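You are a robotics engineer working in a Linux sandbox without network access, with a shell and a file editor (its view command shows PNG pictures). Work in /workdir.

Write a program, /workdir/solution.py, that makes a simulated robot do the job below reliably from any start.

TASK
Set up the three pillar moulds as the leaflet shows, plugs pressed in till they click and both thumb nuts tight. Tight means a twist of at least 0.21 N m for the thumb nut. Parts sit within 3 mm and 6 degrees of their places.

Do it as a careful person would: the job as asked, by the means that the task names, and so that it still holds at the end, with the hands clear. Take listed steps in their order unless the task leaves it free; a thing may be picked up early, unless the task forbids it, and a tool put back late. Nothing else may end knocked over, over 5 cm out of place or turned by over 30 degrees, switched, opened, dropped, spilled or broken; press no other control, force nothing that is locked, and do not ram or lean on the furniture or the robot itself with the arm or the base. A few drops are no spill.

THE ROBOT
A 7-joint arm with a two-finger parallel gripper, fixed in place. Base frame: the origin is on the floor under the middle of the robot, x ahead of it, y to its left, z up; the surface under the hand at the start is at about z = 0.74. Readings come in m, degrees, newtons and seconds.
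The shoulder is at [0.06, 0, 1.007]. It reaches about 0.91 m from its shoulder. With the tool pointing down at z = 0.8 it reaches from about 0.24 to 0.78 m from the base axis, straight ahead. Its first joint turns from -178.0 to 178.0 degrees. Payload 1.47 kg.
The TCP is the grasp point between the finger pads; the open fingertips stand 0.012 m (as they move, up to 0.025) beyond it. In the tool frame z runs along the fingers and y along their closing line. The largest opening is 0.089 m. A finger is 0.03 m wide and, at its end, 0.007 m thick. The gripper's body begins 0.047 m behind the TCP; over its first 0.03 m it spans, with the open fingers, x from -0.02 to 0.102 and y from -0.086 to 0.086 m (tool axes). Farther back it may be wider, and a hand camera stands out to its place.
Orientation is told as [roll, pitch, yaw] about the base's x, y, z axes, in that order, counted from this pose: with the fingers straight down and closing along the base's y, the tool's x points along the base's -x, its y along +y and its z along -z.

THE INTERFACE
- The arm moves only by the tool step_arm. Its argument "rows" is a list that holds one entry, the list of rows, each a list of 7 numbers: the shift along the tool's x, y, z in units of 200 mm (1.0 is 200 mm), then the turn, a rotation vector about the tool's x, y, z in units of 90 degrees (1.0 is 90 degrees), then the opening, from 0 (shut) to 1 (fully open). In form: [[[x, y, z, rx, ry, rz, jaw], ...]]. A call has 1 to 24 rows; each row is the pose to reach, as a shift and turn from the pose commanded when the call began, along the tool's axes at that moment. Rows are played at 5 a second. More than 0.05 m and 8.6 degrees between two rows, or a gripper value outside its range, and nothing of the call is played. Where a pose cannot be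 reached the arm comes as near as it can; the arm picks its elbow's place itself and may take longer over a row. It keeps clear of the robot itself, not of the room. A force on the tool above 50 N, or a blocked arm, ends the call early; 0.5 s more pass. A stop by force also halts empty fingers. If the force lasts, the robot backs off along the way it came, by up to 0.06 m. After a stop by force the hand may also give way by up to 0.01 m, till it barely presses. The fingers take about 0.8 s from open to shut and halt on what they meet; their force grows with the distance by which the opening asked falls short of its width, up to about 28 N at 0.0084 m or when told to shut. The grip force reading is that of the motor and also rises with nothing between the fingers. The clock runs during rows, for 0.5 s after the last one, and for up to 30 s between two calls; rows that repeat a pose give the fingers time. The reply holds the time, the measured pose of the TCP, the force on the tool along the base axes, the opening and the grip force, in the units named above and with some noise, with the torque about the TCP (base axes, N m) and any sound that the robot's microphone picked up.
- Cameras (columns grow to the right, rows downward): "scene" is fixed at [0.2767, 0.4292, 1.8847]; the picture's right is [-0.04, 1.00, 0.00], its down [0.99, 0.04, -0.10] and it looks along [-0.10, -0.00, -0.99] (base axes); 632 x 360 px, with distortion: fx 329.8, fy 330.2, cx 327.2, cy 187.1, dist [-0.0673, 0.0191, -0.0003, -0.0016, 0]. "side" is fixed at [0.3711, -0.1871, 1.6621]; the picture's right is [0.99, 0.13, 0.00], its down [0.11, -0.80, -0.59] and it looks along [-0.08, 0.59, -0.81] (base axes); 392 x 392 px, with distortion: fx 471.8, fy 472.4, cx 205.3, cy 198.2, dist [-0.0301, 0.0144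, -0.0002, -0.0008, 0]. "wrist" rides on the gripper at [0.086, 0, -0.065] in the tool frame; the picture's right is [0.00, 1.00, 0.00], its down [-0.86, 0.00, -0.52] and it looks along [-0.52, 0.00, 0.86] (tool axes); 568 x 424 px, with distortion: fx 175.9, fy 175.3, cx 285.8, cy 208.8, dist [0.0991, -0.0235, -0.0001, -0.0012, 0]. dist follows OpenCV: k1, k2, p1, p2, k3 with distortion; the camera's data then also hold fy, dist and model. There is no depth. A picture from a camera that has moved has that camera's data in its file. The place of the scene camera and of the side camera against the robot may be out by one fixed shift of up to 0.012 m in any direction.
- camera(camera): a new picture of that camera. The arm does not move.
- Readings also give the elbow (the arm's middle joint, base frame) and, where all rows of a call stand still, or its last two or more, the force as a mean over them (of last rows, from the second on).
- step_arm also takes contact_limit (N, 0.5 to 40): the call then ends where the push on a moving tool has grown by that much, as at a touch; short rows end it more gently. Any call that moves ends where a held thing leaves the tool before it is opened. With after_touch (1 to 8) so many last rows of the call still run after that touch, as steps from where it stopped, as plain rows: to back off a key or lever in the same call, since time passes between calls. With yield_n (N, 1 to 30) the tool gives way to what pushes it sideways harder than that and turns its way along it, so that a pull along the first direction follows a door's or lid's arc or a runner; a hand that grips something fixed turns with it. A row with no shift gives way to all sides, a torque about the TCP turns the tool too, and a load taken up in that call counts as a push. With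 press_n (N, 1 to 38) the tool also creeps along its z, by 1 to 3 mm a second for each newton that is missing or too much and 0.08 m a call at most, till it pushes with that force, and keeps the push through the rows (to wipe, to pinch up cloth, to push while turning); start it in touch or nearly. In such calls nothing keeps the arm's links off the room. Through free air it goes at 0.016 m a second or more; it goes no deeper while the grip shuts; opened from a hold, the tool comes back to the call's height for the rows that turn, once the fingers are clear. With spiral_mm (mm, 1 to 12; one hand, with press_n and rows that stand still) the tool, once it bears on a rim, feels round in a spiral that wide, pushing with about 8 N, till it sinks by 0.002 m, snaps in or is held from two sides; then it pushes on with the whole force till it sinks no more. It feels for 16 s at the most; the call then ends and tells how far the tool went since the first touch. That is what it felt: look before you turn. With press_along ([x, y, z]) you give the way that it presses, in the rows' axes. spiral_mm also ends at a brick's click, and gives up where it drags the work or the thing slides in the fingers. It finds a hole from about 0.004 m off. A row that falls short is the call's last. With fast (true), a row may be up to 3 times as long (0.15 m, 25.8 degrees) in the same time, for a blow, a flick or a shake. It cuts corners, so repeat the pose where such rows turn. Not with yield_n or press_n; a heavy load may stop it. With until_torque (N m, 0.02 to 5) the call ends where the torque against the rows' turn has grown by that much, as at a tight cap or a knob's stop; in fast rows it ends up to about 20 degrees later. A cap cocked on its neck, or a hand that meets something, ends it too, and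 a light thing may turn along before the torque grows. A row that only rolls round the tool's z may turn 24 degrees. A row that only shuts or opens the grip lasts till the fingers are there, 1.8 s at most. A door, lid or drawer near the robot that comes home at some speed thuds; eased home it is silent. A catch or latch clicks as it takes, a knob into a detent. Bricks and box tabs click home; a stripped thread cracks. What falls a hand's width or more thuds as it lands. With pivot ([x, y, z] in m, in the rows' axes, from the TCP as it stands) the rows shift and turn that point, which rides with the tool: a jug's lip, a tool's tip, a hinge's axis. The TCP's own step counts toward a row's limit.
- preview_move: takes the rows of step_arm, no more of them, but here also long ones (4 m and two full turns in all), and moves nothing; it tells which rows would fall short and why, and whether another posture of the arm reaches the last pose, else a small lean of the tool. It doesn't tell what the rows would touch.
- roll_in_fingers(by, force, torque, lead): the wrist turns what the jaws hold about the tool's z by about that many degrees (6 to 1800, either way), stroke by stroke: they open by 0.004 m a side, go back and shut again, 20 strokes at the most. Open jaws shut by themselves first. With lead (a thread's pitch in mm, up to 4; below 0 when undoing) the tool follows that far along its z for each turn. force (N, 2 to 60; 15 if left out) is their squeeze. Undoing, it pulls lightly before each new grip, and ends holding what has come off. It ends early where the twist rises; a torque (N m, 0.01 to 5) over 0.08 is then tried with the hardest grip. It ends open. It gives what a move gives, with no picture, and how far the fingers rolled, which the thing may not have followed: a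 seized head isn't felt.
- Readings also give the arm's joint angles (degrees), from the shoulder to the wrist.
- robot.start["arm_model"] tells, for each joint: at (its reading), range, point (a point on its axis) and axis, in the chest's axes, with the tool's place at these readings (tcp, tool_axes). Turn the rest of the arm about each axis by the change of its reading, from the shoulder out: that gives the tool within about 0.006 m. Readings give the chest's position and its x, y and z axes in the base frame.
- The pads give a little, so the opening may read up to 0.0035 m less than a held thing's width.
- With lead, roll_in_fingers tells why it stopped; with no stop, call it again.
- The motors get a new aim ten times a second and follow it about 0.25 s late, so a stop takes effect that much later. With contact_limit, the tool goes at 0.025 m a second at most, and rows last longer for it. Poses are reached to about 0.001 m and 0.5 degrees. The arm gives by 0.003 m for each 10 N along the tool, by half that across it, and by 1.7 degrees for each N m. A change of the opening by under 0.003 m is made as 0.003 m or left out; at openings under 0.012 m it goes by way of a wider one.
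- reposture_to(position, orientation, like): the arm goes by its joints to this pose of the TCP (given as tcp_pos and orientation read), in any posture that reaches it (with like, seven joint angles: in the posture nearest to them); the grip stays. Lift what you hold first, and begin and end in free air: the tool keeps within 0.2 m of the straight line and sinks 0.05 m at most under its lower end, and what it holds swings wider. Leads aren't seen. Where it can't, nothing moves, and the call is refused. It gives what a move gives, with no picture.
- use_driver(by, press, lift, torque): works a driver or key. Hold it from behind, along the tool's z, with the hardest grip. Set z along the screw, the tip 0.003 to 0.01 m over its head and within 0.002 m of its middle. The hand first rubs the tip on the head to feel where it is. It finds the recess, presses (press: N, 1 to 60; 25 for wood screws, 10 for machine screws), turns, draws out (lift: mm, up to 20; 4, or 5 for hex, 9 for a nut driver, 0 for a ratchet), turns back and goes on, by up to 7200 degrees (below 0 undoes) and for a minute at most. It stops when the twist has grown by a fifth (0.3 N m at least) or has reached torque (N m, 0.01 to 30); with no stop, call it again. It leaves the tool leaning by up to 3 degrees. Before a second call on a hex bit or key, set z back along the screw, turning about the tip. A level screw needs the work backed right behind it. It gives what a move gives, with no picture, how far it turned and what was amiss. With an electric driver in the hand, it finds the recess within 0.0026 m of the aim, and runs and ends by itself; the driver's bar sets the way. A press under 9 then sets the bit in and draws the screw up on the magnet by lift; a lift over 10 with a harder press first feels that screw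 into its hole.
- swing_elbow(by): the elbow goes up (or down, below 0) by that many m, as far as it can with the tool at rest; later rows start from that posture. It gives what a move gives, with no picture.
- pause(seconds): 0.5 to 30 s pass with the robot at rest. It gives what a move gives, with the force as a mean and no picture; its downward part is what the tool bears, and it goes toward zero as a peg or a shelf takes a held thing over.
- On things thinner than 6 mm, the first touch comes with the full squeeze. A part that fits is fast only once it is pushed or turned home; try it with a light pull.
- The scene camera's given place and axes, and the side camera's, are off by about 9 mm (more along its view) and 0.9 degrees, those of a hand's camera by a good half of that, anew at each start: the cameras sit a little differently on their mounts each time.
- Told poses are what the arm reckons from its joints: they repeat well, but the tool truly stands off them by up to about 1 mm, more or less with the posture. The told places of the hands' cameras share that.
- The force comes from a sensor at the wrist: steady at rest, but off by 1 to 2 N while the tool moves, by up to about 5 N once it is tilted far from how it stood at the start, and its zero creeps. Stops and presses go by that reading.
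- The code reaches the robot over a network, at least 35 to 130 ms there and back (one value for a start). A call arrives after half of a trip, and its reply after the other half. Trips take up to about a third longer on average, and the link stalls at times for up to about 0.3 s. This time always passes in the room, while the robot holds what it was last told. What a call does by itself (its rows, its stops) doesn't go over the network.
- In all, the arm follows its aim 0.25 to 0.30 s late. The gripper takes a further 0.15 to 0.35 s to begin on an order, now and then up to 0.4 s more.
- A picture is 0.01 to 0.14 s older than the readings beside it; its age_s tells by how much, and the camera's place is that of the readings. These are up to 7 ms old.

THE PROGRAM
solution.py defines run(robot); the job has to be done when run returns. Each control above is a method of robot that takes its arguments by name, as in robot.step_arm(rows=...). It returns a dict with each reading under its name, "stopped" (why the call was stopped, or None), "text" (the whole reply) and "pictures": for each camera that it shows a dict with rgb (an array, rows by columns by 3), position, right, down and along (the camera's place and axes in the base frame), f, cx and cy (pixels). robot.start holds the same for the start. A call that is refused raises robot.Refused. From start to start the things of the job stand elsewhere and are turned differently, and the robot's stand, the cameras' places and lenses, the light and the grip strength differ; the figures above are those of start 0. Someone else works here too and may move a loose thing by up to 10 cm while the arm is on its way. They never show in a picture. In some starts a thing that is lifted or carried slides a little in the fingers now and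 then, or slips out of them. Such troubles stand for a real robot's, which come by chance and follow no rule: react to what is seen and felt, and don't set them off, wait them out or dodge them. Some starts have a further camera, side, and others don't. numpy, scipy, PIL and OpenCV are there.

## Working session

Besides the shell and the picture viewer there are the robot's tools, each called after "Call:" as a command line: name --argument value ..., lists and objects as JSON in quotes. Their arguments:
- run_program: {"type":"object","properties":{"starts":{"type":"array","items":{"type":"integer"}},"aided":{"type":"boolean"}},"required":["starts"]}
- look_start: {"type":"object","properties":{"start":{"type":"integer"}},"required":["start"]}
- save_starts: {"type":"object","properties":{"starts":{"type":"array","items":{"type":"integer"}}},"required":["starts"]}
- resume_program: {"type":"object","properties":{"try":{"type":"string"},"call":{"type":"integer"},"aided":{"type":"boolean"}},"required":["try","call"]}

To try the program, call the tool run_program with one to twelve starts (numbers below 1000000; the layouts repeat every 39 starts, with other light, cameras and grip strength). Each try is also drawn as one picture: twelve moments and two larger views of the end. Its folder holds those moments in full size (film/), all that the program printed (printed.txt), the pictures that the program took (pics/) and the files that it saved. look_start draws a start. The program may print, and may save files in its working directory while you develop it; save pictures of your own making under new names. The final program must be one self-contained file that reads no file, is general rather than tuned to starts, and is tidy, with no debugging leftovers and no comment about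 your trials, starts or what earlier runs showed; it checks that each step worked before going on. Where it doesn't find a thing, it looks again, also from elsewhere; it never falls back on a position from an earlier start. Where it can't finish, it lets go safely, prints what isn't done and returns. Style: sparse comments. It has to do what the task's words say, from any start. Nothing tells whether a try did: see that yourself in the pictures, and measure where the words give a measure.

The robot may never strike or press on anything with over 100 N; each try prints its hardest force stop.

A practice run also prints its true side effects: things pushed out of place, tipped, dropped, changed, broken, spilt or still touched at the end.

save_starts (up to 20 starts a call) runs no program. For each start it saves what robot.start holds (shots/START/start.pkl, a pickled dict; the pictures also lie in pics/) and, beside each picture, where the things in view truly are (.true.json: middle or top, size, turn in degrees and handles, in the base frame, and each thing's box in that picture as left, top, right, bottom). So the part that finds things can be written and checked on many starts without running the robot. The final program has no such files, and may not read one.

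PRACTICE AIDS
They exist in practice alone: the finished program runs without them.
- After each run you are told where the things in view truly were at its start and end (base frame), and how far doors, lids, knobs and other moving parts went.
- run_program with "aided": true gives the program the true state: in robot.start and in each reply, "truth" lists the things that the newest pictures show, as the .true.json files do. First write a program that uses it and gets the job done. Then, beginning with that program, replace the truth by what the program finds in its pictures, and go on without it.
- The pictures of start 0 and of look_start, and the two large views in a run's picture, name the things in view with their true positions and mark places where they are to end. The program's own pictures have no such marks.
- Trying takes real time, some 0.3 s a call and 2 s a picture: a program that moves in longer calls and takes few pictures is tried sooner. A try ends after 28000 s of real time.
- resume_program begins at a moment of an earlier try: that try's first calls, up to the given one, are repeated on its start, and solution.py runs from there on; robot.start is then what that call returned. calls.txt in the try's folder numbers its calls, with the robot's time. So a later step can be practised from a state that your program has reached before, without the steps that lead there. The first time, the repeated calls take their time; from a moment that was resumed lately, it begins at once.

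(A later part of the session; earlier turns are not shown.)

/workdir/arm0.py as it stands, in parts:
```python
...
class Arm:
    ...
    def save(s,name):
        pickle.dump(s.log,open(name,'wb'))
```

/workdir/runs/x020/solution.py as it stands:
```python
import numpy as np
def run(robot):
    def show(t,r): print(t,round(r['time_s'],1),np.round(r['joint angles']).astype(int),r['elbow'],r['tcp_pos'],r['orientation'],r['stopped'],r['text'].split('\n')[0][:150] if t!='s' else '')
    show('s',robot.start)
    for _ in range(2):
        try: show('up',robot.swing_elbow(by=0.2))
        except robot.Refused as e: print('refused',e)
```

```bash
cd /workdir && sed -n 900,1330p solution.py
```

```text
        score[beside(grid, prism) < 4] = -1
    return grid[np.unravel_index(score.argmax(), score.shape)]


def best_fit(fits):
    return max(fits, key=lambda fit: fit[0])


def recognise(part, place, floor, views):
    """How a part rests near that place: share, part."""
    fits = []
    for lean in RESTS[part.kind]:
        yaws = range(0, 360, 15 if part.kind in ("pin", "tube") else 30) if lean % 180 else [0]
        share, seen = best_fit(measure(part.resting(place, yaw, lean, floor), views, reaches=(14, 8, 5, 3, 2)) for yaw in yaws)
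        free_share, free = measure(seen, views, np.eye(3), tipping=lean % 180 > 0)
        fits += [(share + 0.1 * (lean == 0), seen), (free_share - 0.12 + 0.1 * (lean == 0), free)]
    return best_fit(fits)


def measure(part, views, directions=np.eye(3)[:2], reaches=(5, 3, 2), tipping=False):
    """Turns the part and shifts it along these directions till its outline fits the nearest views: share, part."""
    views = [view for view in views if view.colours(part.points)[1].mean() > 0.2]
    views = sorted(views, key=lambda view: norm(view.position - part.at))[:3]
    if not views:
        return 0.0, part

    def moved(values):
        return part.placed(part.waist + values[2:] @ directions,
                           part.yaw + (not part.round) * values[0], part.lean + tipping * values[1])

    values, share = fit_outline(views, np.zeros(len(directions) + 2),
                                lambda values, view: moved(values).outline(view), reaches, 0.05)
    return share, moved(values)

# ---------------------------------------------------------------- planning

STEPS = ("plug", "tube", "bar", "nut", "pin")
SEAT_Z = {"plug": 12.0, "tube": 25.0, "bar": BAR_TOP - BAR_HEIGHT, "nut": POST_TOP, "pin": 21.0}
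GRIP_Z = {"plug": 15.0, "tube": 52.0, "bar": 3.0, "nut": 4.0, "pin": 90.0}
STEEPEST_FIT = {"plug": 0, "tube": 20, "bar": 20, "nut": 0, "pin": 65}
WOBBLES = {"plug": (0, 12, -12, 24, -24), "nut": (0, 10, -10, 18, -18)}     # leans from which a part drops onto its foot
TILTS = range(-40, 61, 5)
YAWS = np.arange(-180.0, 180.0, 5.0)
PLAY = 12.0
WALL_GAP = 6.0
PASSING = 12.0
HEADROOM, LOADED_Z, EMPTY_Z = 24.0, 16.0, 150.0


@dataclass
class Grasp:
    turn: float                 # the hand's yaw and tilt against the part's
    tilt: float
    offset: np.ndarray          # the part's waist in the tool frame
    width: float

    @property
    def endwise(self):
        return self.turn % 180 != 0

    def pose(self, part, yaw=None):
        """The hand's pose with the part between the shut fingers, and turned to yaw if one is given."""
        tilt = wrap(self.tilt + part.lean * np.cos(np.radians(self.turn)))
        if part.kind == "tube":
            tilt = wrap(2 * tilt) / 2
        pose = np.stack(np.broadcast_arrays(0.0, 0.0, 0.0, (part.yaw if yaw is None else yaw) + self.turn, tilt), -1)
        pose[..., :3] = part.waist - tool_axes(pose) @ self.offset
        return pose

    def covers(self, part):
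        """Whether the pads reach well over the piece that they close on."""
        pose = self.pose(part)
        heights = np.linspace(*(max(part.stack) if part.tipped else part.stack[-1])[1:], 9)
        x, _, z = ((part.at + np.outer(heights, part.axes[:, 2]) - pose[:3]) @ tool_axes(pose)).T
        return ((abs(x) < 13.5) & (z < tip_reach(self.width) - 2)).any()

    def holding(self, part, pose):
        """The part as it is held with the hand at pose."""
        lean = part.lean if self.endwise else (pose[4] - self.tilt) * np.cos(np.radians(self.turn))
        return part.placed(pose[:3] + tool_axes(pose) @ self.offset, pose[3] - self.turn, lean)


def grasp_of(part, turn=0, tilt=0, along=0):
    """With the hand at this tilt, and so far along the part from the usual place."""
    axes, tip = tool_axes([0, 0, 0, part.yaw + turn, tilt]), tip_reach(part.width)
    slant = wrap(tilt - part.lean * np.cos(np.radians(turn)))
    if turn % 180:
        width, depth = (PIN_HEAD, 5) if part.kind == "pin" else (part.height, 14)
        return Grasp(turn, tilt, np.array([-tilt / 8, 0, tip_reach(width) + part.radius - depth]), width)
    if part.kind == "pin" and along:
        width, crossing = 2 * part.stack[0][0], part.waist - along * part.axes[:, 2]
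        crossing[2] = max(crossing[2] - 4, 0.8)
        return Grasp(turn, slant, [0, 0, tip_reach(width)] + (part.waist - crossing) @ axes, width)
    if part.tipped:
        depth, rise = min(part.waist[2] - 2, 9), abs(axes[2, 0])
        inside = min(depth / (2 * rise + 1e-6), 15.5)
        offset = np.array([np.sign(tilt) * (inside - 15.5), 0, tip - (depth - inside * rise) / -axes[2, 2]])
        return Grasp(turn, slant, offset - along * heading(part.yaw) @ axes, part.width)
    off_middle = -np.clip(0.3 * tilt, -10, 10)
    corner = (15.5 - abs(off_middle)) * abs(axes[2, 0])
    crossing = part.at + along * heading(part.yaw) + (GRIP_Z[part.kind] + corner) * UP
    return Grasp(turn, slant, [off_middle, 0, tip] + (part.waist - crossing) @ axes, part.width)


@dataclass
class Move:
    cost: float
    part: Part
    yaw: float                  # the side from which a round part is taken
    grasp: Grasp
    goal: Part


def cheapest(moves):
    return min(filter(None, moves), key=lambda move: move.cost, default=None)


def prism_distance(points, prism):
    side, above = beside(points, prism), points[..., 2] - prism[6]
    return np.hypot(np.maximum(side, 0), np.maximum(above, 0)) + np.minimum(np.maximum(side, above), 0)


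@functools.lru_cache(None)
def hand_points(opening):
    return np.vstack(hand_pieces(opening))


def tip_height(poses, opening):
    tilt = np.radians(poses[..., 4])
    return poses[..., 2] - tip_reach(opening) * np.cos(tilt) - 15.5 * abs(np.sin(tilt))


def sloped(poses):
    """The poses raised so that they climb and sink in ramps."""
    poses = np.array(poses)
    apart = abs(np.subtract.outer(*[np.arange(len(poses))] * 2))
    poses[:, 2] = (poses[:, 2] - 32 * np.maximum(apart - 1, 0)).max(1)
    return poses


def hovering(pose, part):
    """The pose raised till the fingertips are just over the part."""
    return raised(pose, part.top + 25 - tip_height(pose, part.width))


@dataclass
class Bench:
    """What stands where, and how the hand can get at it."""
    arm: Arm
    leaflet: Leaflet
    edges: np.ndarray
    parts: list = field(default_factory=list)
    failed: list = field(default_factory=list)      # hand poses at which a part could not be taken

    def loose(self, kind=None):
        return [part for part in self.parts if not part.seated and kind in (None, part.kind)]

    def without(self, *parts):
        return replace(self, parts=[part for part in self.parts if part not in parts])

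    def plus(self, *parts):
        return replace(self, parts=self.parts + list(parts))

    def solids(self):
        fixed = [(0, 0, 0, *BASE_HALF, 0, BASE_TOP), (0, 0, 0, 146, 11, 0, 8)]
        fixed += [(x, 0, 0, 0, 0, bore + 4, SOCKET_TOP) for x, bore in zip(SOCKET_X, SOCKET_BORE)]
        fixed += [(x, 0, 0, 0, 0, POST_RADIUS, POST_TOP) for x in POST_X]
        fixed += [(edge + side * 270, 0, 0, 130, 300, 0, 130) for edge, side in zip(self.edges[:2], (-1, 1))]
        return fixed + [part.prism for part in self.parts]

    def floor(self, place):
        return BASE_TOP * (beside(place, self.solids()[0]) < 0)

    def gap(self, points, enough=25.0):
        """The least distance from these points to anything but the table top."""
        least = min(enough, self.edges[3] + WALL_GAP - points[:, 1].max(), self.leaflet.distance(points).min())
        low, high = points.min(0), points.max(0)
        for shape in self.solids():
            reach = np.hypot(*shape[3:5]) + shape[5] + least
            if low[2] < shape[6] + least and (low[:2] - reach < shape[:2]).all() and (high[:2] + reach > shape[:2]).all():
                near = points[points[:, 2] < shape[6] + max(least, 1)]
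                least = min(least, prism_distance(near, shape).min(initial=least))
        return least

    def clearance(self, pose, opening, load=None):
        """The room round the hand, the forearm and a load given in the tool frame."""
        hand = hand_points(round(opening))
        points = pose[:3] + (hand if load is None else np.vstack([hand, load])) @ tool_axes(pose).T
        least = min(self.gap(points), points[:len(hand)][hand[:, 2] < -20, 2].min() - 3)
        if abs(pose[4]) > 22 and least > 0:
            arm = self.arm.posture(pose)
            links = np.vstack([np.linspace(arm.head, arm.wrist, 4), np.linspace(arm.wrist, arm.elbow, 12)])
            least = min(least, self.gap(links, 85) - 60)
        return least

    def above(self, poses, part):
        """The poses raised till the part is clear of all that stands on the table."""
        top = max([POST_TOP] + [other.top for other in self.parts])
        return poses + [0, 0, max(top + 20 - part.points[:, 2].min(), 20), 0, 0]

    def ranked(self, part, width, poses, costs):
        """The poses that leave room to hold the part and are within reach, cheapest first: cost, index."""
        costs = costs + self.arm.posture([poses, self.above(poses, part)]).strain.max(0)
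        if part.kind == "pin" and not part.tipped:      # it may lean in the fingers, best along the bar
            costs = costs + 12 * abs(heading(poses[:, 3])[:, 1])
        for pose in self.failed:
            costs = costs + 25 * ((norm(poses[:, :3] - pose[:3]) < 20) & (abs(wrap(poses[:, 3] - pose[3])) < 40))
        queue = sorted((cost, False, k) for k, cost in enumerate(costs) if np.isfinite(cost))
        while queue:
            cost, checked, k = heapq.heappop(queue)
            if checked:
                yield cost, k
                continue
            room = self.clearance(poses[k], width + PLAY)
            if room > 2.5:
                heapq.heappush(queue, (cost + 0.2 * max(0, 14 - room) ** 2, True, k))

    def grasps(self, part, steepest=180, reach=100, awkward=False):
        """The ways to take a part, cheapest first and one for each slant in the fingers.

        reach limits a bar's along. Awkward ways only serve to get the part into the open.
        """
        others = self.without(part)
        yaws, turns = (YAWS, [0]) if part.round else (np.array([part.yaw]), [0, 180])
        families = [itertools.product(turns, TILTS, range(-reach, reach + 1, 20) if part.kind == "bar" else [0])]
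        if awkward and part.kind == "pin" and part.tipped:
            families.append(itertools.product(turns, [0], range(30, 100, 20)))
        if awkward and abs(part.lean - 90) < 13:
            families.append(itertools.product((90, -90), TILTS, [0]))
        if awkward and part.kind in WOBBLES:
            families += [itertools.product(turns, TILTS, (-along, along)) for along in (6, 11)]
        slants = set()
        for rank, family in enumerate(families):
            options = [(grasp_of(part, turn, tilt, along), 30 * rank + 0.5 * abs(tilt) + 0.15 * abs(along))
                       for turn, tilt, along in family]
            options = [(grasp, cost) for grasp, cost in options if abs(grasp.tilt) <= steepest and (part.kind not in WOBBLES or grasp.endwise or grasp.covers(part))]
            if not options:
                continue
            poses = np.vstack([grasp.pose(part, yaws) for grasp, _ in options])
            costs = np.repeat([cost for _, cost in options], len(yaws))
            for cost, k in others.ranked(part, options[0][0].width, poses, costs):
                grasp = options[k // len(yaws)][0]
                if (grasp.turn, grasp.tilt) not in slants:
                    slants.add((grasp.turn, grasp.tilt))
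                    yield Move(cost, part, yaws[k % len(yaws)], grasp, None)

    def can_take(self, part):
        return next(self.grasps(part), None) is not None

    def seat(self, part):
        """The part as it is to stand just after it has been put in."""
        x = {"bar": 0.0}.get(part.kind, SOCKET_X[part.size])
        if part.kind in ("nut", "pin"):
            taken = [other.at[0] for other in self.parts if other.seated and other.kind == part.kind]
            x = next(x for x in (POST_X if part.kind == "nut" else SOCKET_X) if all(abs(x - used) > 20 for used in taken))
        return replace(part, at=np.array([x, 0.0, SEAT_Z[part.kind]]), yaw=0.0, lean=0.0, seated=True)

    def before(self, kind):
        """The bench once all the steps before this one are done."""
        bench = self
        for part in self.loose():
            if STEPS.index(part.kind) < STEPS.index(kind):
                bench = bench.without(part).plus(bench.seat(part))
        return bench

    def stroke(self, nut):
        """The hand's first and last yaw in the widest free clockwise turn of a nut on its post."""
        bench = replace(self, parts=[])
        nut = replace(nut, at=np.array([*nut.at[:2], BAR_TOP]))
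        yaws = bearing(nut.at - self.arm.shoulder) + np.arange(160, -161, -10)
        free = [bench.clearance(pose, nut.width + PLAY + 4) > 6 for pose in grasp_of(nut).pose(nut, yaws)]
        turns = [(yaws[a], yaws[b]) for a in range(len(yaws)) for b in range(a, min(a + 18, len(yaws))) if all(free[a:b + 1])]
        return max(turns, key=lambda turn: turn[0] - turn[1] - 0.01 * abs(sum(turn) - 2 * yaws[16]), default=(yaws[16],) * 2)

    def fitting(self, part):
        """The cheapest move from where a part stands straight to its seat."""
        if part.tipped and (part.kind != "pin" or abs(part.lean) != RESTS["pin"][0]):
            return None
        goal, best = self.seat(part), None
        under = STEPS[:min(STEPS.index(part.kind), 3)]
        others = self.without(part, *[other for other in self.parts if other.seated and other.kind in under])
        yaws = np.zeros(1) if part.kind == "bar" else np.array(self.stroke(goal)[:1]) if part.kind == "nut" else YAWS
        for move in self.grasps(part, STEEPEST_FIT[part.kind], 40):
            if best and move.cost >= best.cost:
                break
            turning = 0.05 * np.maximum(0, abs(wrap(yaws - move.yaw)) - 60)
            for cost, k in itertools.islice(others.ranked(goal, part.width, move.grasp.pose(goal, yaws), turning), 1):
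                cost += move.cost + 0.5 * abs(move.grasp.tilt) * (not part.tipped)
                best = cheapest([best, replace(move, cost=cost, goal=replace(goal, yaw=yaws[k]))])
        return best

    def parking(self, part, leans):
        """The cheapest move that leaves a part at one of these leans where the next one is easy."""
        others = self.without(part)
        then = others.before(part.kind)
        left, right, front, back = self.edges
        spots = plane_grid(np.arange(left + 60, right - 59, 25), np.arange(front + 55, back - 70, 20), 0).reshape(-1, 3)
        room = np.min([beside(spots, prism) for prism in others.solids()] + [self.leaflet.distance(spots)], 0) - part.radius
        brink = any(leans) * np.maximum(0, 90 - np.minimum(spots[:, 1] - front, right - abs(spots[:, 0])))
        costs = 0.3 * np.maximum(0, 90 - room) + 0.03 * norm(spots - part.at) + 0.1 * abs(spots[:, 1]) + 0.5 * brink
        spots, costs = spots[room > 15], costs[room > 15]
        for move in self.grasps(part, awkward=True):
            shapes = [part.resting(np.zeros(3), 0, lean) for lean in leans if lean > 80 or not move.grasp.endwise]
            shapes = [shape for shape in shapes if TILTS[0] - 10 <= move.grasp.pose(shape)[4] <= TILTS[-1]]
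            options = list(itertools.product(shapes, YAWS[::3]))
            if not options:
                continue
            poses = np.array([move.grasp.pose(shape, yaw) for shape, yaw in options])
            drops = np.maximum(0, -tip_height(poses, move.grasp.width))
            poses[:, 2] += drops
            wobbles = np.array([0 if shape.tipped else abs(shape.lean) / 2 for shape, _ in options])
            poses = (poses[:, None] + np.pad(spots, ((0, 0), (0, 2)))).reshape(-1, 5)
            tried = []
            for cost, k in others.ranked(part, move.grasp.width, poses, np.add.outer(drops + wobbles, costs).ravel()):
                (shape, yaw), spot = options[k // len(spots)], spots[k % len(spots)]
                if any(norm(spot - old) < 60 and (shape.round or abs(wrap(yaw - old_yaw)) < 40) for old, old_yaw in tried):
                    continue
                goal = part.resting(spot, yaw, shape.lean)
                x, y, _ = goal.points.T
                if others.gap(goal.points * [1, 1, 0]) < 15 or y.min() < front + 25 or abs(x).max() > right - 15:
                    continue
                settled = goal if goal.tipped else part.resting(spot, yaw, 0)
                if then.plus(settled).easy(settled) and others.passable(replace(move, goal=goal)):
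                    return replace(move, goal=goal)
                tried.append((spot, yaw))
                if len(tried) > 8:
                    break
        return None

    def passable(self, move):
        start = move.grasp.pose(move.part, move.yaw)
        load = (move.part.points - start[:3]) @ tool_axes(start)
        with contextlib.suppress(NoWay):
            return self.route(start, raised(move.grasp.pose(move.goal), HEADROOM), move.grasp.width, load)

    def easy(self, part):
        """Whether a part can be fitted, or else turned further up, from where it is."""
        if part.tipped and part.kind != "pin":
            return (self.laying(part) if part.lean == 180 else self.standing(part)) is not None
        move = self.fitting(part)
        return move is not None and move.cost < (80 if part.tipped else 45)

    def standing(self, part):
        return self.parking(part, WOBBLES.get(part.kind, [0]) if part.tipped else [0])

    def laying(self, part):
        side = RESTS[part.kind][0]
        return self.parking(part, [side, -side] if part.round else [side])

    def clearing(self, part):
        """The cheapest move that makes a part easier to take."""
        if part.kind == "pin":
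            return self.laying(part)
        if not part.tipped:
            return self.standing(part)
        return self.standing(part) or self.laying(part) or self.parking(part, [180] * (part.kind in WOBBLES))

    def next_move(self):
        kind = next(kind for kind in STEPS if self.loose(kind))
        movable = [part for part in self.loose() if part.kind != "pin" or part.tipped]
        for part in movable:
            if part.kind != kind and abs(part.at[0]) < 300 and not self.before(part.kind).can_take(part):
                move = self.clearing(part)
                if move:
                    return move
        move = cheapest(map(self.fitting, self.loose(kind)))
        if not move or move.cost > (80 if move.part.tipped else 45):
            detours = filter(None, (self.clearing(part) for part in movable if part.kind == kind))
            move = cheapest([move] + [replace(detour, cost=detour.cost + 45) for detour in detours])
        if move:
            return move
        for part in sorted(self.loose(), key=lambda part: (part not in movable, min(norm(part.at - other.at) for other in self.loose(kind)))):
            freed = self.without(part)
            if any(freed.fitting(other) or freed.clearing(other) for other in freed.loose(kind)):
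                move = self.clearing(part)
                if move:
                    return move
        raise Trouble(f"the hand finds no room to take and fit a {kind}")

    def lifted(self, pose, opening, load):
        """The pose raised till the hand and its load pass over everything. Loads are carried low."""
        points = pose[:3] + hand_points(round(opening))[::3] @ tool_axes(pose).T
        if load is not None:            # a load may slide down a little, the hand doesn't
            points = np.vstack([points + (HEADROOM - PASSING) * UP, pose[:3] + load @ tool_axes(pose).T])
        lift = max(0, (EMPTY_Z if load is None else LOADED_Z) - points[:, 2].min())
        for prism in self.solids():
            low = points[points[:, 2] < prism[6] + HEADROOM - lift]
            if len(low) and beside(pose, prism) < 300:
                lift = max(lift, prism[6] + HEADROOM - low[beside(low, prism) < PASSING, 2].min(initial=np.inf))
        return raised(pose, lift)

    def route(self, start, goal, opening, load=None):
        """Poses from start to a place at or over goal, clear of everything."""
        def room(pose):
            return min(self.clearance(pose, opening, load), self.arm.posture(pose).leeway + 8)

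        def steps(a, b):
            return self.arm.line(nodes[a], nodes[b], 36 if load is None else 24)

        def hazard(pose, course):
            """A load is best carried low over open table, and neither near the front edge nor towards it."""
            if load is None:
                return 0
            points = pose[:3] + load @ tool_axes(pose).T
            brink = self.edges[2] + 45 - pose[1] - points[:, 2].max() * min(course[1], 0)
            return (pose[2] - z) / 15 + 5 * ramp(self.gap(points * [1, 1, 0]), 20, 3) + np.clip(brink / 4, 0, 12)

        @functools.lru_cache(None)
        def leg(a, b):
            poses = []
            for pose in steps(a, b):
                poses.append(self.lifted(pose, opening, load))
                if room(poses[-1]) < needed:
                    return np.inf, []
            return sum(1 + hazard(pose, unit(nodes[b][:2] - nodes[a][:2])) for pose in sloped(poses)) + 1, poses

        z = min(start[2], goal[2])
        ends = [np.array([*end[:2], z, *end[3:]]) for end in (start, goal)]
        first, last = (self.lifted(np.array(end), opening, load) for end in (start, goal))
        needed = min(PASSING - 4, room(first) - 1, room(last) - 1)
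        hubs = [np.array([x, y, z, end[3], tilt]) for end in ends for y in (-15.0, -46.0, -66.0)
                for x in (end[0], 0.6 * end[0] + 0.4 * self.arm.shoulder[0])
                for tilt in {round(end[4]), round(end[4]) if load is not None else 0}]
        if load is None:
            hubs.append(self.arm.home)
        elif start[1] > 0:
            hubs += [np.r_[start[0] + aside, y, ends[0][2:]] for aside in (-140, -70, 70, 140) for y in (start[1], -46)
                     if abs(start[0] + aside) < self.edges[1] - 40]
        nodes = ends + [hub for hub in hubs if self.arm.posture(hub).leeway > 0]
        queue, reached = [(0, 0, [0])], set()
        while queue:
```

```bash
cd /workdir && sed -n 1330,1793p solution.py
```

```text
        while queue:
            _, checked, path = heapq.heappop(queue)
            if path[-1] in reached:
                continue
            cost = sum(leg(a, b)[0] for a, b in zip(path, path[1:]))
            if not checked:
                if np.isfinite(cost):
                    heapq.heappush(queue, (cost + (path[-1] != 1) * len(steps(path[-1], 1)), 1, path))
            elif path[-1] == 1:
                poses = np.array([first] + [pose for a, b in zip(path, path[1:]) for pose in leg(a, b)[1]])
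                poses[-1, 2] = max(poses[-1, 2], last[2])
                poses = sloped(poses)
                return [*self.arm.line(start, poses[0], 30), *poses]
            else:
                reached.add(path[-1])
                for k in set(range(len(nodes))) - reached:
                    rest = len(steps(path[-1], k)) + (k != 1) * len(steps(k, 1))
                    heapq.heappush(queue, (cost + rest, 0, path + [k]))
        raise NoWay("there is no clear way for the hand")

# ---------------------------------------------------------------- the job

KIT = ([("plug", size) for size in (0, 1, 2)] + [("tube", size) for size in (2, 1, 0)]
       + [("bar", 0)] + [("nut", 0)] * 2 + [("pin", 0)] * 3)
SURE = {"plug": 0.65, "tube": 0.55, "bar": 0.5, "nut": 0.6, "pin": 0.75}
THREAD_LEAD = 1.25
TIGHT = 0.3
ATTEMPTS = 10


class Job:
    def __init__(self, robot):
        self.arm = Arm(robot)
        self.mount = np.zeros(6)
        self.bench = None
        self.held = None            # the move under way, once its part is in the fingers
        self.lost_at = np.zeros(3)  # where the hand was when a part last left it
        self.tight = False

    # ------------------------------------------------------------ looking

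    def look(self, margin=3):
        arm = self.arm
        view = View(arm.picture()).locate(arm.frame, self.mount)
        view.hide_hand(arm.tcp, arm.axes, arm.width, margin)
        view.balance()
        return view

    def find_base(self):
        """A rough frame from all the cameras; the arm steps aside while it hides the base."""
        arm = self.arm
        pictures = arm.robot.start["pictures"]
        for azimuth in (45, 0, -45, 70, 20):
            score, frame = spot_base(map(View, pictures.values()))
            if score > 0.7:
                return frame
            arm.struggle([*(arm.shoulder + 300 * heading(azimuth))[:2], 420, azimuth, 0])
            pictures = {camera: arm.picture(camera) for camera in pictures}
        raise Trouble("the mould base is not in sight")

    def circle_base(self):
        """Pictures of the base from five sides. They correct the rough frame."""
        arm = self.arm
        x, y, z, yaw, tilt = arm.pose
        arm.move([x, min(y, -20), max(z, 330), yaw, tilt])
        side = 1 if arm.posture(arm.pose).twist > 0 else -1
        views = []
        for x, y, z, turn in ((40, -20, 270, 90), (60, -20, 185, 90), (0, -45, 185, 0),
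                              (-60, -20, 185, -90), (-40, -20, 270, -90)):
            arm.move([side * x, y, z, 90 + side * turn, 0])
            views.append(self.look(12))
        score, frame = spot_base(views)
        if score > 1:
            arm.frame = frame
        arm.move(arm.pose + [0, -20, 0, 0, 0])
        return views

    def sweep(self, shift=0.0, height=340.0, margin=3):
        """Pictures of the whole table."""
        arm = self.arm
        views = []
        for x in (np.arange(-450, 451, 150) + shift) * (1 if arm.tcp[0] < 0 else -1):
            tilt = np.interp(norm([x, 20] - arm.shoulder[:2]), [400, 785], [10, 33])
            eye = np.array([x, 75 - 2.5 * tilt - abs(shift) / 2, height])
            pose = np.array([0, 0, 0, bearing(eye - arm.shoulder), tilt])
            pose[:3] = eye - tool_axes(pose) @ CAMERA_IN_TOOL
            while arm.posture(pose).slack < 20:
                pose[:3] -= 5 * heading(pose[3])
            self.travel(pose)
            views.append(self.look(margin))
        return views

    def survey(self, shift):
        """Measures what is fixed. Returns the pictures of the table."""
        arm = self.arm
        arm.unwind(arm.pose)
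        views = self.circle_base() + self.sweep(shift, margin=12)
        frame, mount, share = calibrate(views, arm.frame)
        if share < 0.6:
            raise Trouble("the mould base could not be measured")
        arm.frame, self.mount = frame, mount
        for view in views:
            view.locate(frame, mount).balance()
        leaflet = find_leaflet(views)
        self.bench = Bench(arm, leaflet, find_table(views, leaflet))
        return views[5:]

    def look_round(self, top):
        """Close pictures, from three sides, of a thing that reaches up to this point."""
        marker = Part("nut", at=top - NUT_HEIGHT * UP)
        poses = np.array([raised(hovering(grasp_of(marker, 0, tilt).pose(marker, yaw), marker), lift)
                          for tilt in (-25, -10, 10, 30) for yaw in YAWS[::3] for lift in (0, 40, 100)])
        costs = 0.3 * (abs(poses[:, 4] + 15) + poses[:, 2])
        self.arm.opening = marker.width + PLAY
        views = []
        for _ in range(3):
            for _, k in itertools.islice(self.bench.ranked(marker, marker.width, poses, costs), 1):
                costs = costs + 0.6 * np.maximum(0, 90 - abs(wrap(poses[:, 3] - poses[k, 3])))
                with contextlib.suppress(NoWay):
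                    self.travel(poses[k])
                    self.arm.touch(poses[k], 5, 4)
                    views.append(self.look())
        return views

    def examine(self, part, place):
        """Looks closely how a part rests near that place, and notes it. Tells whether it is there."""
        bench = self.bench
        height = part.height if part.kind == "tube" else min(2 * part.radius, part.height + 10)
        views = self.look_round(np.array([*place[:2], bench.floor(place) + height]))
        place = spot_tipped(part, views, bench.leaflet, around(place, 45), [other.prism for other in bench.parts])
        share, seen = recognise(part, place, bench.floor(place), views)
        if norm((seen.waist - place)[:2]) > 5:
            share, seen = best_fit([(share, seen), recognise(part, seen.waist, bench.floor(seen.waist), views)])
        if share > 0.5:
            bench.parts.append(seen)
        return share > 0.5

    def search(self, part, views):
        """Examines the likeliest places for a part that may have fallen over."""
        bench = self.bench
        taken = [other.prism for other in bench.parts] if part.kind in WOBBLES else bench.solids() + [bench.leaflet.prism]
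        for reach in (100, 250, 1000):
            area = np.clip(around(self.lost_at, reach), bench.edges[[0, 0, 2, 2]] + 10, bench.edges[[1, 1, 3, 3]] - 10)
            place = spot_tipped(part, views, bench.leaflet, area, taken)
            if self.examine(part, place):
                return
            taken.append((*place[:2], 0, 0, 0, 25, 0))

    def note(self, part, views, area):
        """Notes a part if it stands within that area."""
        bench = self.bench
        score, part = spot(part, views, bench.leaflet, area, [other for other in bench.parts if other.kind != "block"])
        if score > SURE[part.kind]:
            bench.parts.append(measure(part, views)[1])

    def note_block(self):
        """The pin block is where the upright pins are."""
        bench = self.bench
        pins = np.array([pin.at for pin in bench.loose("pin") if not pin.tipped])
        blocks = [part for part in bench.parts if part.kind == "block"]
        if len(pins) == 3 or len(pins) and all(beside(pins, block.prism).max() > 0 for block in blocks):
            row = max((a - b for a in pins for b in pins), key=norm)
            block = Part("block", at=pins.mean(0) * [1, 1, 0], yaw=bearing(row), seated=True)
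            bench.parts = bench.without(*blocks).plus(block).parts

    def missing(self):
        kit = collections.Counter(KIT)
        kit.subtract((part.kind, part.size) for part in (self.bench.parts if self.bench else []))
        return [Part(kind, size, PIN_FOOT * (kind == "pin") * UP) for kind, size in kit.elements()]

    def take_stock(self, views):
        """Finds all the parts that are not in place yet, looking again from elsewhere for any that don't show."""
        bench = self.bench
        known, untouched = bench.loose(), not bench.parts
        bench.parts = bench.without(*known).parts
        for part in known:
            if not part.tipped:
                self.note(part, views, around(part.at, 8))
        for elsewhere in ((50, 300), (-50, 370), None):
            known = list(bench.parts)
            for part in self.missing():
                self.note(part, views, bench.edges)
            self.note_block()
            for part in bench.without(*known).loose():
                if part.kind in WOBBLES and not untouched:          # these look the same upside down
                    bench.parts.remove(part)
                    self.examine(part, part.at)
            for part in self.missing():
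                if part.kind in RESTS and (not untouched or not elsewhere):
                    self.search(part, views)
            if not self.missing() or not elsewhere:
                return
            views = self.sweep(*elsewhere)

    def sight(self, part):
        """Corrects the part's place by a new picture."""
        view = self.look()
        share, seen = measure(part, [view])
        if not part.tipped:
            score, spotted = spot(part, [view], self.bench.leaflet, around(part.at, 8))
            other_share, other = measure(spotted, [view])
            if share < max(other_share, 0.5):
                share, seen = best_fit([(share, seen), (other_share + score - 0.5, other)])
        if share < 0.45 or norm(seen.waist - part.waist) > 6:
            raise Trouble(f"the {part} is not where it was")
        part.at, part.yaw = seen.at, seen.yaw

    def grips(self, grasp):
        return abs(self.arm.width - grasp.width) < min(2.5, grasp.width / 2)

    def in_hand(self):
        return self.held.grasp.holding(self.held.part, self.arm.pose)

    def check_hold(self, directions, guesses):
        """Sees how far the held part sits off its place in the fingers along the first of the directions."""
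        part, grasp = self.held.part, self.held.grasp
        if part.kind != "pin" and not part.tipped:
            views, expected = [self.look(1)], self.in_hand()
            share, seen = best_fit(measure(replace(expected, at=expected.at + guess * directions[0]), views, directions, (3, 2))
                                   for guess in guesses)
            if share > (0.3 if part.kind == "tube" else 0.5):
                grasp.offset = grasp.offset + (seen.waist - expected.waist) @ self.arm.axes * [1, 0, 1]

    def confirm(self, goal):
        """Checks that a part stands where it was put, and notes it."""
        def astray(part):
            return norm(part.at - goal.at) > 6 or part.at[2] - goal.at[2] > 3 and part.kind != "nut"

        bench = self.bench
        bench.parts.append(goal)
        share, seen = measure(goal, [self.look()], [UP, heading(self.arm.pose[3] + 90)], (4, 3, 2))
        if share < 0.4 or astray(seen):
            views = self.look_round(np.array([*goal.at[:2], goal.top]))
            share, seen = best_fit(measure(replace(goal, at=goal.at + rise * UP), views, np.eye(3), (8, 5, 3, 2))
                                   for rise in range(0, 50, 10))
            if share < 0.4:
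                bench.parts.remove(goal)
                raise Trouble(f"the {goal} is not where it was put")
            if astray(seen):
                goal.at, goal.seated = seen.at, False

    # ------------------------------------------------------------ moving things

    def travel(self, goal):
        arm = self.arm
        if not self.bench:
            return arm.move(goal)
        load = (self.in_hand().points - arm.tcp) @ arm.axes if self.held else None
        arm.follow(self.bench.route(arm.pose, goal, arm.opening or arm.width, load))
        arm.lift_elbow()

    def straighten(self):
        arm, pose = self.arm, self.arm.home
        try:
            self.travel(pose)
        except Trouble:
            arm.struggle(np.r_[arm.tcp[:2], pose[2], arm.pose[3:]])
            arm.struggle(np.r_[pose[:3], arm.pose[3:]])
        arm.unwind(pose)

    def reach_down(self, pose, part):
        if self.arm.touch(pose, 5, 4) > 2:
            raise Trouble(f"something is in the way of the hand at the {part}")

    def pick(self, move):
        arm, bench, part, grasp = self.arm, self.bench, move.part, move.grasp
        part.yaw = move.yaw
        arm.opening = min(grasp.width + PLAY, FULL_OPEN)
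        bench.failed.append(grasp.pose(part))
        self.travel(bench.above(grasp.pose(part), part))
        self.sight(part)
        self.reach_down(hovering(grasp.pose(part), part), part)
        self.sight(part)
        pose = grasp.pose(part)
        arm.move(raised(pose, arm.tcp[2] - pose[2] - 12))
        self.reach_down(pose, part)
        arm.grip(0)
        if not self.grips(grasp):
            raise Trouble(f"the grip missed the {part}")
        bench.failed.pop()
        bench.parts.remove(part)
        grasp.offset = grasp.offset + (pose[:3] - arm.tcp) @ arm.axes * [1, 0, 1]
        self.held = move
        self.check_hold([heading(pose[3]), heading(pose[3] + 90)], (0, -3, 3))

    def carry(self, goal, height):
        """Brings the held part this far over goal. Returns the hand's pose with the part at goal."""
        def there():
            pose = self.held.grasp.pose(goal)
            return raised(pose, max(0, -tip_height(pose, self.held.grasp.width)))

        self.travel(raised(there(), height + 8))
        self.check_hold([-UP, heading(there()[3] + 90)], range(0, 24, 4))
        if self.arm.touch(raised(there(), height), 5, 4) > 2:
            self.arm.move(raised(self.arm.pose, 4))
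        return there()

    def let_go(self, goal):
        arm = self.arm
        arm.grip(self.held.grasp.width + PLAY)
        self.held = None
        arm.move(hovering(arm.pose, goal), 20)

    def set_down(self, goal):
        pose = self.carry(goal, 10)
        if self.arm.touch(raised(pose, -6)) > 14:
            raise Trouble(f"there is no room to set the {goal} down")

    def fit_plug(self, goal):
        arm = self.arm
        pose = self.carry(goal, 15)
        if arm.touch(raised(pose, -3), 4) > 6.5:
            arm.press(30, spiral_mm=4)
        for force in (25, 38, 38):
            if "snap" not in arm.reply.get("heard", ""):
                arm.press(force, 12)
        if "snap" not in arm.reply.get("heard", ""):
            raise Trouble(f"the {goal} does not click")

    def slide_on(self, goal, depth, force):
        arm = self.arm
        pose = self.carry(goal, depth + 8)
        for _ in range(3):
            if arm.touch(np.r_[arm.tcp[:2], pose[2] - 4, pose[3:]]) < 7:
                return
            arm.press(force, spiral_mm=4)
        raise Trouble(f"the {goal} does not go home")

    def fit_tube(self, goal):
        self.slide_on(goal, PLUG_HEIGHT - PLUG_FLANGE, 12)

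    def fit_bar(self, goal):
        self.slide_on(goal, POST_TOP - SEAT_Z["bar"], 10)

    def fit_nut(self, goal):
        arm = self.arm
        arm.touch(raised(self.carry(goal, 8), -6))
        arm.press(8, spiral_mm=3)
        goal.at[2] -= 2
        if self.screw(goal, 1700, 15):
            raise Trouble("a nut binds on its post")

    def screw(self, nut, angle, force):
        """Turns a nut down by that angle, or till it is tight, and tells which."""
        arm = self.arm
        first, last = self.bench.stroke(nut)
        slips = 0
        while angle > 10:
            if arm.opening:
                arm.move(grasp_of(nut).pose(nut, first))
            turned = arm.roll(min(angle, first - last), force, TIGHT, THREAD_LEAD)
            nut.at[2] = max(nut.at[2] - THREAD_LEAD * turned / 360, BAR_TOP)
            angle -= turned
            stop = arm.reply["stopped"] or ""
            slips += "slip" in stop
            twist = max(map(float, re.findall(r"([\d.]+) N m", stop)), default=0)
            if "torque asked" in stop or slips > 3 and twist > 0.23:
                return True
            if stop and "slip" not in stop or slips > 6:
                raise Trouble(stop)
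        return False

    def tighten(self, nut):
        pose = grasp_of(nut).pose(nut, self.bench.stroke(nut)[0])
        self.arm.opening = nut.width + PLAY
        self.travel(raised(pose, 25))
        self.reach_down(pose, nut)
        if not self.screw(nut, 3000, 40):
            raise Trouble("a nut does not get tight")

    def fit_pin(self, goal):
        """Pecks round till the tip goes into its hole in the bar, or in the block."""
        arm = self.arm
        depth = (BAR_TOP if goal.seated else BLOCK_HEIGHT) - goal.at[2]
        pose = self.carry(goal, depth + 14)
        ahead, aside = heading(pose[3]), heading(pose[3] + 90)
        offsets = [(1.2 * (i + j % 2 / 2), j) for i in range(-13, 14) for j in range(-3, 4)]
        for forth, side in sorted(offsets, key=lambda offset: np.hypot(offset[0], 2.4 * offset[1])):
            aim = pose + [*(forth * ahead + side * aside), 0, 0]
            arm.move(np.r_[aim[:2], arm.tcp[2], aim[3:]])
            if arm.touch(raised(aim, depth - 8), 1.5, 1) > 2:
                arm.move(raised(arm.pose, 3))
                continue
            upright = pose + [*(side * aside), 0, np.degrees(forth / PIN_LENGTH)]
            arm.touch(raised(upright, depth - 10))
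            if arm.touch(raised(upright, max(-3, goal.at[2] + depth + 2 - tip_height(upright, arm.width))), 3, 5) < 35:
                return
            arm.move(raised(aim, depth + 4), 20)
        raise Trouble("a pin does not find its hole")

    def put(self, goal):
        into_place = goal.seated or goal.kind == "pin" and not goal.tipped
        (getattr(self, "fit_" + goal.kind) if into_place else self.set_down)(goal)
        self.let_go(goal)

    def transfer(self, move):
        goal = move.goal
        self.pick(move)
        self.put(goal)
        if goal.seated or not (goal.tipped or move.part.tipped and goal.kind in WOBBLES):
            self.confirm(goal)
        elif not self.examine(goal, goal.waist):
            raise Trouble(f"the {goal} is not where it was put")

    def step(self):
        bench = self.bench
        if self.arm.wound:
            self.straighten()
        if self.tight or any(part.kind != "pin" for part in bench.loose()):
            return self.transfer(bench.next_move())
        nuts = [part for part in bench.parts if part.kind == "nut"]
        for nut in (nuts[1], nuts[0], nuts[1]):
            self.tighten(nut)
        self.tight = True

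    def back_off(self):
        """Puts back what is still in the fingers and lifts the empty hand."""
        arm, move = self.arm, self.held
        with contextlib.suppress(Trouble, arm.robot.Refused):
            if move and self.grips(move.grasp):
                arm.move(raised(arm.pose, 25), 10)
                self.put(move.part)
        if self.held and self.grips(move.grasp):
            arm.touch(raised(arm.pose, -max(self.in_hand().points[:, 2].min(), 0)))
        if not arm.opening:
            arm.grip(arm.width + PLAY)
        dropped, self.held = self.held, None
        if dropped:
            self.lost_at = arm.tcp
        with contextlib.suppress(Trouble):
            near = dropped and norm((arm.tcp - move.grasp.pose(move.goal)[:3])[:2]) < 10
            arm.move(raised(arm.pose, max(0, 190 - arm.tcp[2])))
            if near and move.goal.seated and move.part.kind != "plug":
                self.confirm(move.goal)

    def work(self):
        self.arm.frame = self.find_base()
        for attempt in range(ATTEMPTS):
            try:
                if self.bench:
                    self.straighten()
                    self.take_stock(self.sweep())
                else:
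                    self.take_stock(self.survey(shift=50 * (attempt % 2)))
                while self.bench.loose() and not self.missing():
                    self.step()
                return self.straighten()
            except (Trouble, self.arm.robot.Refused) as trouble:
                print(f"Setback: {trouble}.")
                self.back_off()

    def undone(self):
        loose = self.bench.loose() if self.bench else []
        return ([f"{part} not found" for part in self.missing()] + [f"{part} not fitted" for part in loose]
                + ["nuts not tight"] * (not self.tight))


def run(robot):
    job = Job(robot)
    try:
        job.work()
    except (Trouble, robot.Refused) as trouble:
        print(f"Stopped: {trouble}.")
    print(f"Not done: {', '.join(job.undone())}." if job.undone() else "Done.")
```

```bash
cd /workdir && ls runs/039_start263 runs/039_start263/pics | head -120; sed -n 1,80p runs/039_start263/calls.txt | cut -c1-200; cat src/z_dev.py; ls *.py *.sh
```

```text
runs/039_start263:
calls.txt
film
film.png
pics
printed.txt
solution.py

runs/039_start263/pics:
000_scene.json
000_scene.png
000_side.json
000_side.png
000_wrist.json
000_wrist.png
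006_wrist.json
006_wrist.png
008_wrist.json
008_wrist.png
010_wrist.json
010_wrist.png
013_wrist.json
013_wrist.png
015_wrist.json
015_wrist.png
019_wrist.json
019_wrist.png
021_wrist.json
021_wrist.png
023_wrist.json
023_wrist.png
026_wrist.json
026_wrist.png
028_wrist.json
028_wrist.png
030_wrist.json
030_wrist.png
032_wrist.json
032_wrist.png
036_wrist.json
036_wrist.png
039_wrist.json
039_wrist.png
048_wrist.json
048_wrist.png
050_wrist.json
050_wrist.png
053_wrist.json
053_wrist.png
055_wrist.json
055_wrist.png
057_wrist.json
057_wrist.png
060_wrist.json
060_wrist.png
062_wrist.json
062_wrist.png
066_wrist.json
066_wrist.png
069_wrist.json
069_wrist.png
079_wrist.json
079_wrist.png
081_wrist.json
081_wrist.png
083_wrist.json
083_wrist.png
086_wrist.json
086_wrist.png
088_wrist.json
088_wrist.png
090_wrist.json
090_wrist.png
092_wrist.json
092_wrist.png
096_wrist.json
096_wrist.png
098_wrist.json
098_wrist.png
107_wrist.json
107_wrist.png
110_wrist.json
110_wrist.png
112_wrist.json
112_wrist.png
114_wrist.json
114_wrist.png
116_wrist.json
116_wrist.png
118_wrist.json
118_wrist.png
121_wrist.json
121_wrist.png
125_wrist.json
125_wrist.png
127_wrist.json
127_wrist.png
136_wrist.json
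136_wrist.png
138_wrist.json
138_wrist.png
141_wrist.json
141_wrist.png
143_wrist.json
143_wrist.png
145_wrist.json
145_wrist.png
147_wrist.json
147_wrist.png
149_wrist.json
149_wrist.png
153_wrist.json
153_wrist.png
155_wrist.json
155_wrist.png
164_wrist.json
164_wrist.png
166_wrist.json
166_wrist.png
168_wrist.json
1 1.2 s reposture_to
2 2.0 s reposture_to
3 3.0 s step_arm
4 5.4 s step_arm
5 5.4 s camera
6 6.7 s step_arm
7 6.7 s camera
8 9.9 s step_arm
9 10.0 s camera
10 13.2 s step_arm
11 13.3 s camera
12 14.5 s step_arm
13 14.5 s camera
14 15.9 s step_arm
15 20.5 s step_arm
16 20.5 s camera
17 22.2 s step_arm
18 22.2 s camera
19 23.8 s step_arm
20 23.9 s camera
21 25.5 s step_arm
22 25.6 s camera
23 27.0 s step_arm
24 27.0 s camera
25 28.6 s step_arm
26 28.6 s camera
27 30.3 s step_arm
28 30.3 s camera
29 56.2 s step_arm
30 57.8 s step_arm
31 57.8 s camera
32 63.1 s step_arm
33 63.2 s camera
34 64.6 s step_arm
35 69.5 s step_arm
36 70.5 s reposture_to
37 71.5 s reposture_to
38 75.0 s step_arm
39 75.9 s swing_elbow
40 76.0 s camera
41 78.0 s step_arm
42 78.1 s camera
43 80.2 s step_arm
44 80.2 s camera
45 82.3 s step_arm
46 82.4 s camera
47 84.6 s step_arm
48 84.7 s camera
49 87.0 s step_arm
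50 87.0 s camera
51 89.4 s step_arm
52 89.5 s camera
53 107.8 s step_arm
54 108.7 s swing_elbow
55 108.7 s camera
56 114.0 s step_arm
57 114.0 s camera
58 115.6 s step_arm
59 120.4 s step_arm
60 121.7 s swing_elbow
61 122.7 s reposture_to
62 123.7 s reposture_to
63 127.3 s step_arm
64 128.2 s swing_elbow
65 128.2 s camera
66 130.3 s step_arm
67 130.3 s camera
68 132.4 s step_arm
69 132.5 s camera
70 134.7 s step_arm
71 134.8 s camera
72 137.0 s step_arm
73 137.1 s camera
74 139.3 s step_arm
75 139.4 s camera
76 141.7 s step_arm
77 141.8 s camera
78 159.1 s step_arm
79 160.0 s swing_elbow
80 160.1 s camera


# ======== development wrapper (not part of the final program)
import pickle, time, traceback, re
np.set_printoptions(precision=1, suppress=True, linewidth=200)
LOG = []; TXT = open('trace.txt', 'w'); JOB = [None]; DEPTH = [0]
def note(*a): print('  ' * DEPTH[0] + ' '.join(str(x) for x in a), file=TXT, flush=True)
def short(x):
    if isinstance(x, Part): return '%s%s%s' % (x, '*' * x.seated, np.round([*x.at, x.yaw] + [x.lean] * bool(x.lean), 1))
    if isinstance(x, Move): return 'M(%s y%.0f turn%.0f slant%.0f c%.0f -> %s)' % (short(x.part), x.yaw, x.grasp.turn, x.grasp.tilt, x.cost, short(x.goal))
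    if isinstance(x, (float, np.floating)): return '%.2f' % x
    if isinstance(x, (list, tuple)): return '[%d]' % len(x) if len(x) > 4 or any(isinstance(v, View) for v in x) else '(' + ' '.join(map(short, x)) + ')'
    if isinstance(x, np.ndarray): return str(x) if x.size < 10 else 'arr'
    if isinstance(x, (int, str, bool, np.bool_, type(None))): return str(x)
    return '_'
class Spy:
    def __init__(s, r): s.r = r; s.start = r.start; s.Refused = r.Refused; s.n = 0
    def __getattr__(s, name):
        def call(**k):
            s.n += 1
            rep = getattr(s.r, name)(**k); job = JOB[0]; arm = job.arm
            keep = {a: b for a, b in rep.items() if a not in ('pictures', 'text')}
            if name == 'camera':
                LOG.append((s.n, 'cam', rep['pictures'], {a: b for a, b in arm.reply.items() if a not in ('pictures', 'text', 'arm_model')}, keep, (arm.frame.origin, arm.frame.yaw, job.mount)))
                tr = [(t['name'], arm.frame.point(np.array(t['centre']) * 1000), t['tilt'], wrap(t['yaw'] - arm.frame.yaw)) for t in rep.get('truth', []) or [] if 'centre' in t and 'tilt' in t]
                tr = sorted(tr, key=lambda t: norm(t[1] - arm.tcp + [0, 0, 25]))[:1] if job.bench else []
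                note('#%d cam' % s.n, *['TRUE %s %s rel %s tilt %s yaw %.0f' % (n, p, (p - arm.tcp) @ arm.axes, t, y) for n, p, t, y in tr])
            elif 'tcp_pos' in rep:
                old = arm.reply; arm.reply = rep
                odd = {re.sub('the tool ', '', a)[:24]: b for a, b in keep.items() if a not in ('time_s', 'tcp_pos', 'orientation', 'contact_force', 'wrist_torque', 'grip_width', 'gripper_force', 'joint angles', 'elbow', 'chest position', 'chest axes', 'stopped', 'mean force', 'truth') and not a.startswith(('stopped in row', 'joints allow'))}
                opts = {a: b for a, b in k.items() if a not in ('rows', 'press_along', 'position', 'orientation', 'like')}
                line = '#%d t%.0f %s %s p%s w%.1f F%s' % (s.n, rep['time_s'], name[:4], opts or '', arm.pose, arm.width, np.array(rep['contact_force']))
                if name != 'step_arm': line += ' T%.2f' % rep['wrist_torque'][2]
                line += ' q%s' % np.round(rep['joint angles']).astype(int)[[0, 2, 4, 6]]
                stop = re.sub('stopped in row |; the commanded.*', '', rep['stopped'] or '').replace('the force on the tool changed by as much as was asked', 'TOUCH')[:110]
                note(('!' if opts or odd or stop or name != 'step_arm' else '.') + line, stop, str(odd)[:260] if odd else '')
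                LOG.append((s.n, name, opts, keep)); arm.reply = old
            return rep
        return call
def traced(owner, name, enter=True):
    f = getattr(owner, name) if owner else globals()[name]
    def g(*a, **k):
        if enter: note('>', name, *[short(x) for x in a[1:]]); DEPTH[0] += 1
        try: r = f(*a, **k)
        except Trouble as t:
            if not hasattr(t, 'told'): t.told = 1; note('TROUBLE', t)
            raise
        finally: DEPTH[0] -= enter
        if not enter: note('=', name, short(r))
        return r
    setattr(owner, name, g) if owner else globals().__setitem__(name, g)
for n in list(vars(Job)):
    if callable(getattr(Job, n)) and n not in ('__init__', 'look', 'work', 'travel', 'in_hand', 'grips', 'missing', 'step', 'undone', 'note', 'note_block', 'put'): traced(Job, n)
_measure = measure
for n in ('spot', 'measure', 'calibrate', 'find_table', 'spot_tipped'): traced(None, n, False)
_recognise = recognise
def recognise(*a):
    loud = measure; globals()['measure'] = _measure
    try: r = _recognise(*a)
    finally: globals()['measure'] = loud
    note('= recognise', short(r)); return r
_init = Job.__init__
def _new(self, robot): _init(self, robot); JOB[0] = self
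Job.__init__ = _new
_run = run
def run(robot):
    t = time.process_time()
    try: _run(Spy(robot))
    except Exception: print(traceback.format_exc()[-700:])
    job = JOB[0]; b = job.bench
    if b: note('leaflet', b.leaflet, 'edges', b.edges, 'shoulder', job.arm.shoulder, 'mount', job.mount)
    pickle.dump((LOG, b and (b.leaflet.at, b.leaflet.yaw, b.edges, None, [vars(p) for p in b.parts])), open('log.pkl', 'wb'))
    print('t %.0f cpu %.0f' % (job.arm.reply['time_s'], time.process_time() - t))
arm0.py
dev.py
e1.py
ed.py
exp1.py
exp2.py
exp3.py
exp4.py
exp5.py
exp6.py
exp7.py
fitbase.py
fitlib.py
fitparts.py
geo.py
lay.py
ls2.py
ls_starts.py
mk.sh
mont.py
pr.sh
sol.py
solution.py
t1.py
t10.py
t11.py
t12.py
t13.py
t14.py
t15.py
t16.py
t17.py
t18.py
t19.py
t2.py
t20.py
t21.py
t22.py
t23.py
t24.py
t25.py
t26.py
t27.py
t28.py
t29.py
t3.py
t30.py
t31.py
t32.py
t33.py
t34.py
t35.py
t36.py
t4.py
t5.py
t6.py
t7.py
t8.py
t9.py
tr.sh
v1.py
x_wall.py
```

```bash
cd /workdir && python - <<'E'
from PIL import Image
fs=['036','039','066','069','096','098']
W=Image.new('RGB',(568*3,424*2))
for i,f in enumerate(fs):
    W.paste(Image.open(f'runs/039_start263/pics/{f}_wrist.png'),(568*(i%3),424*(i//3)))
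W.save('/tmp/m263.png')
E
cp sol.py /tmp/final_039.py; cp -r src src_v4
```

```text
(no output)
```

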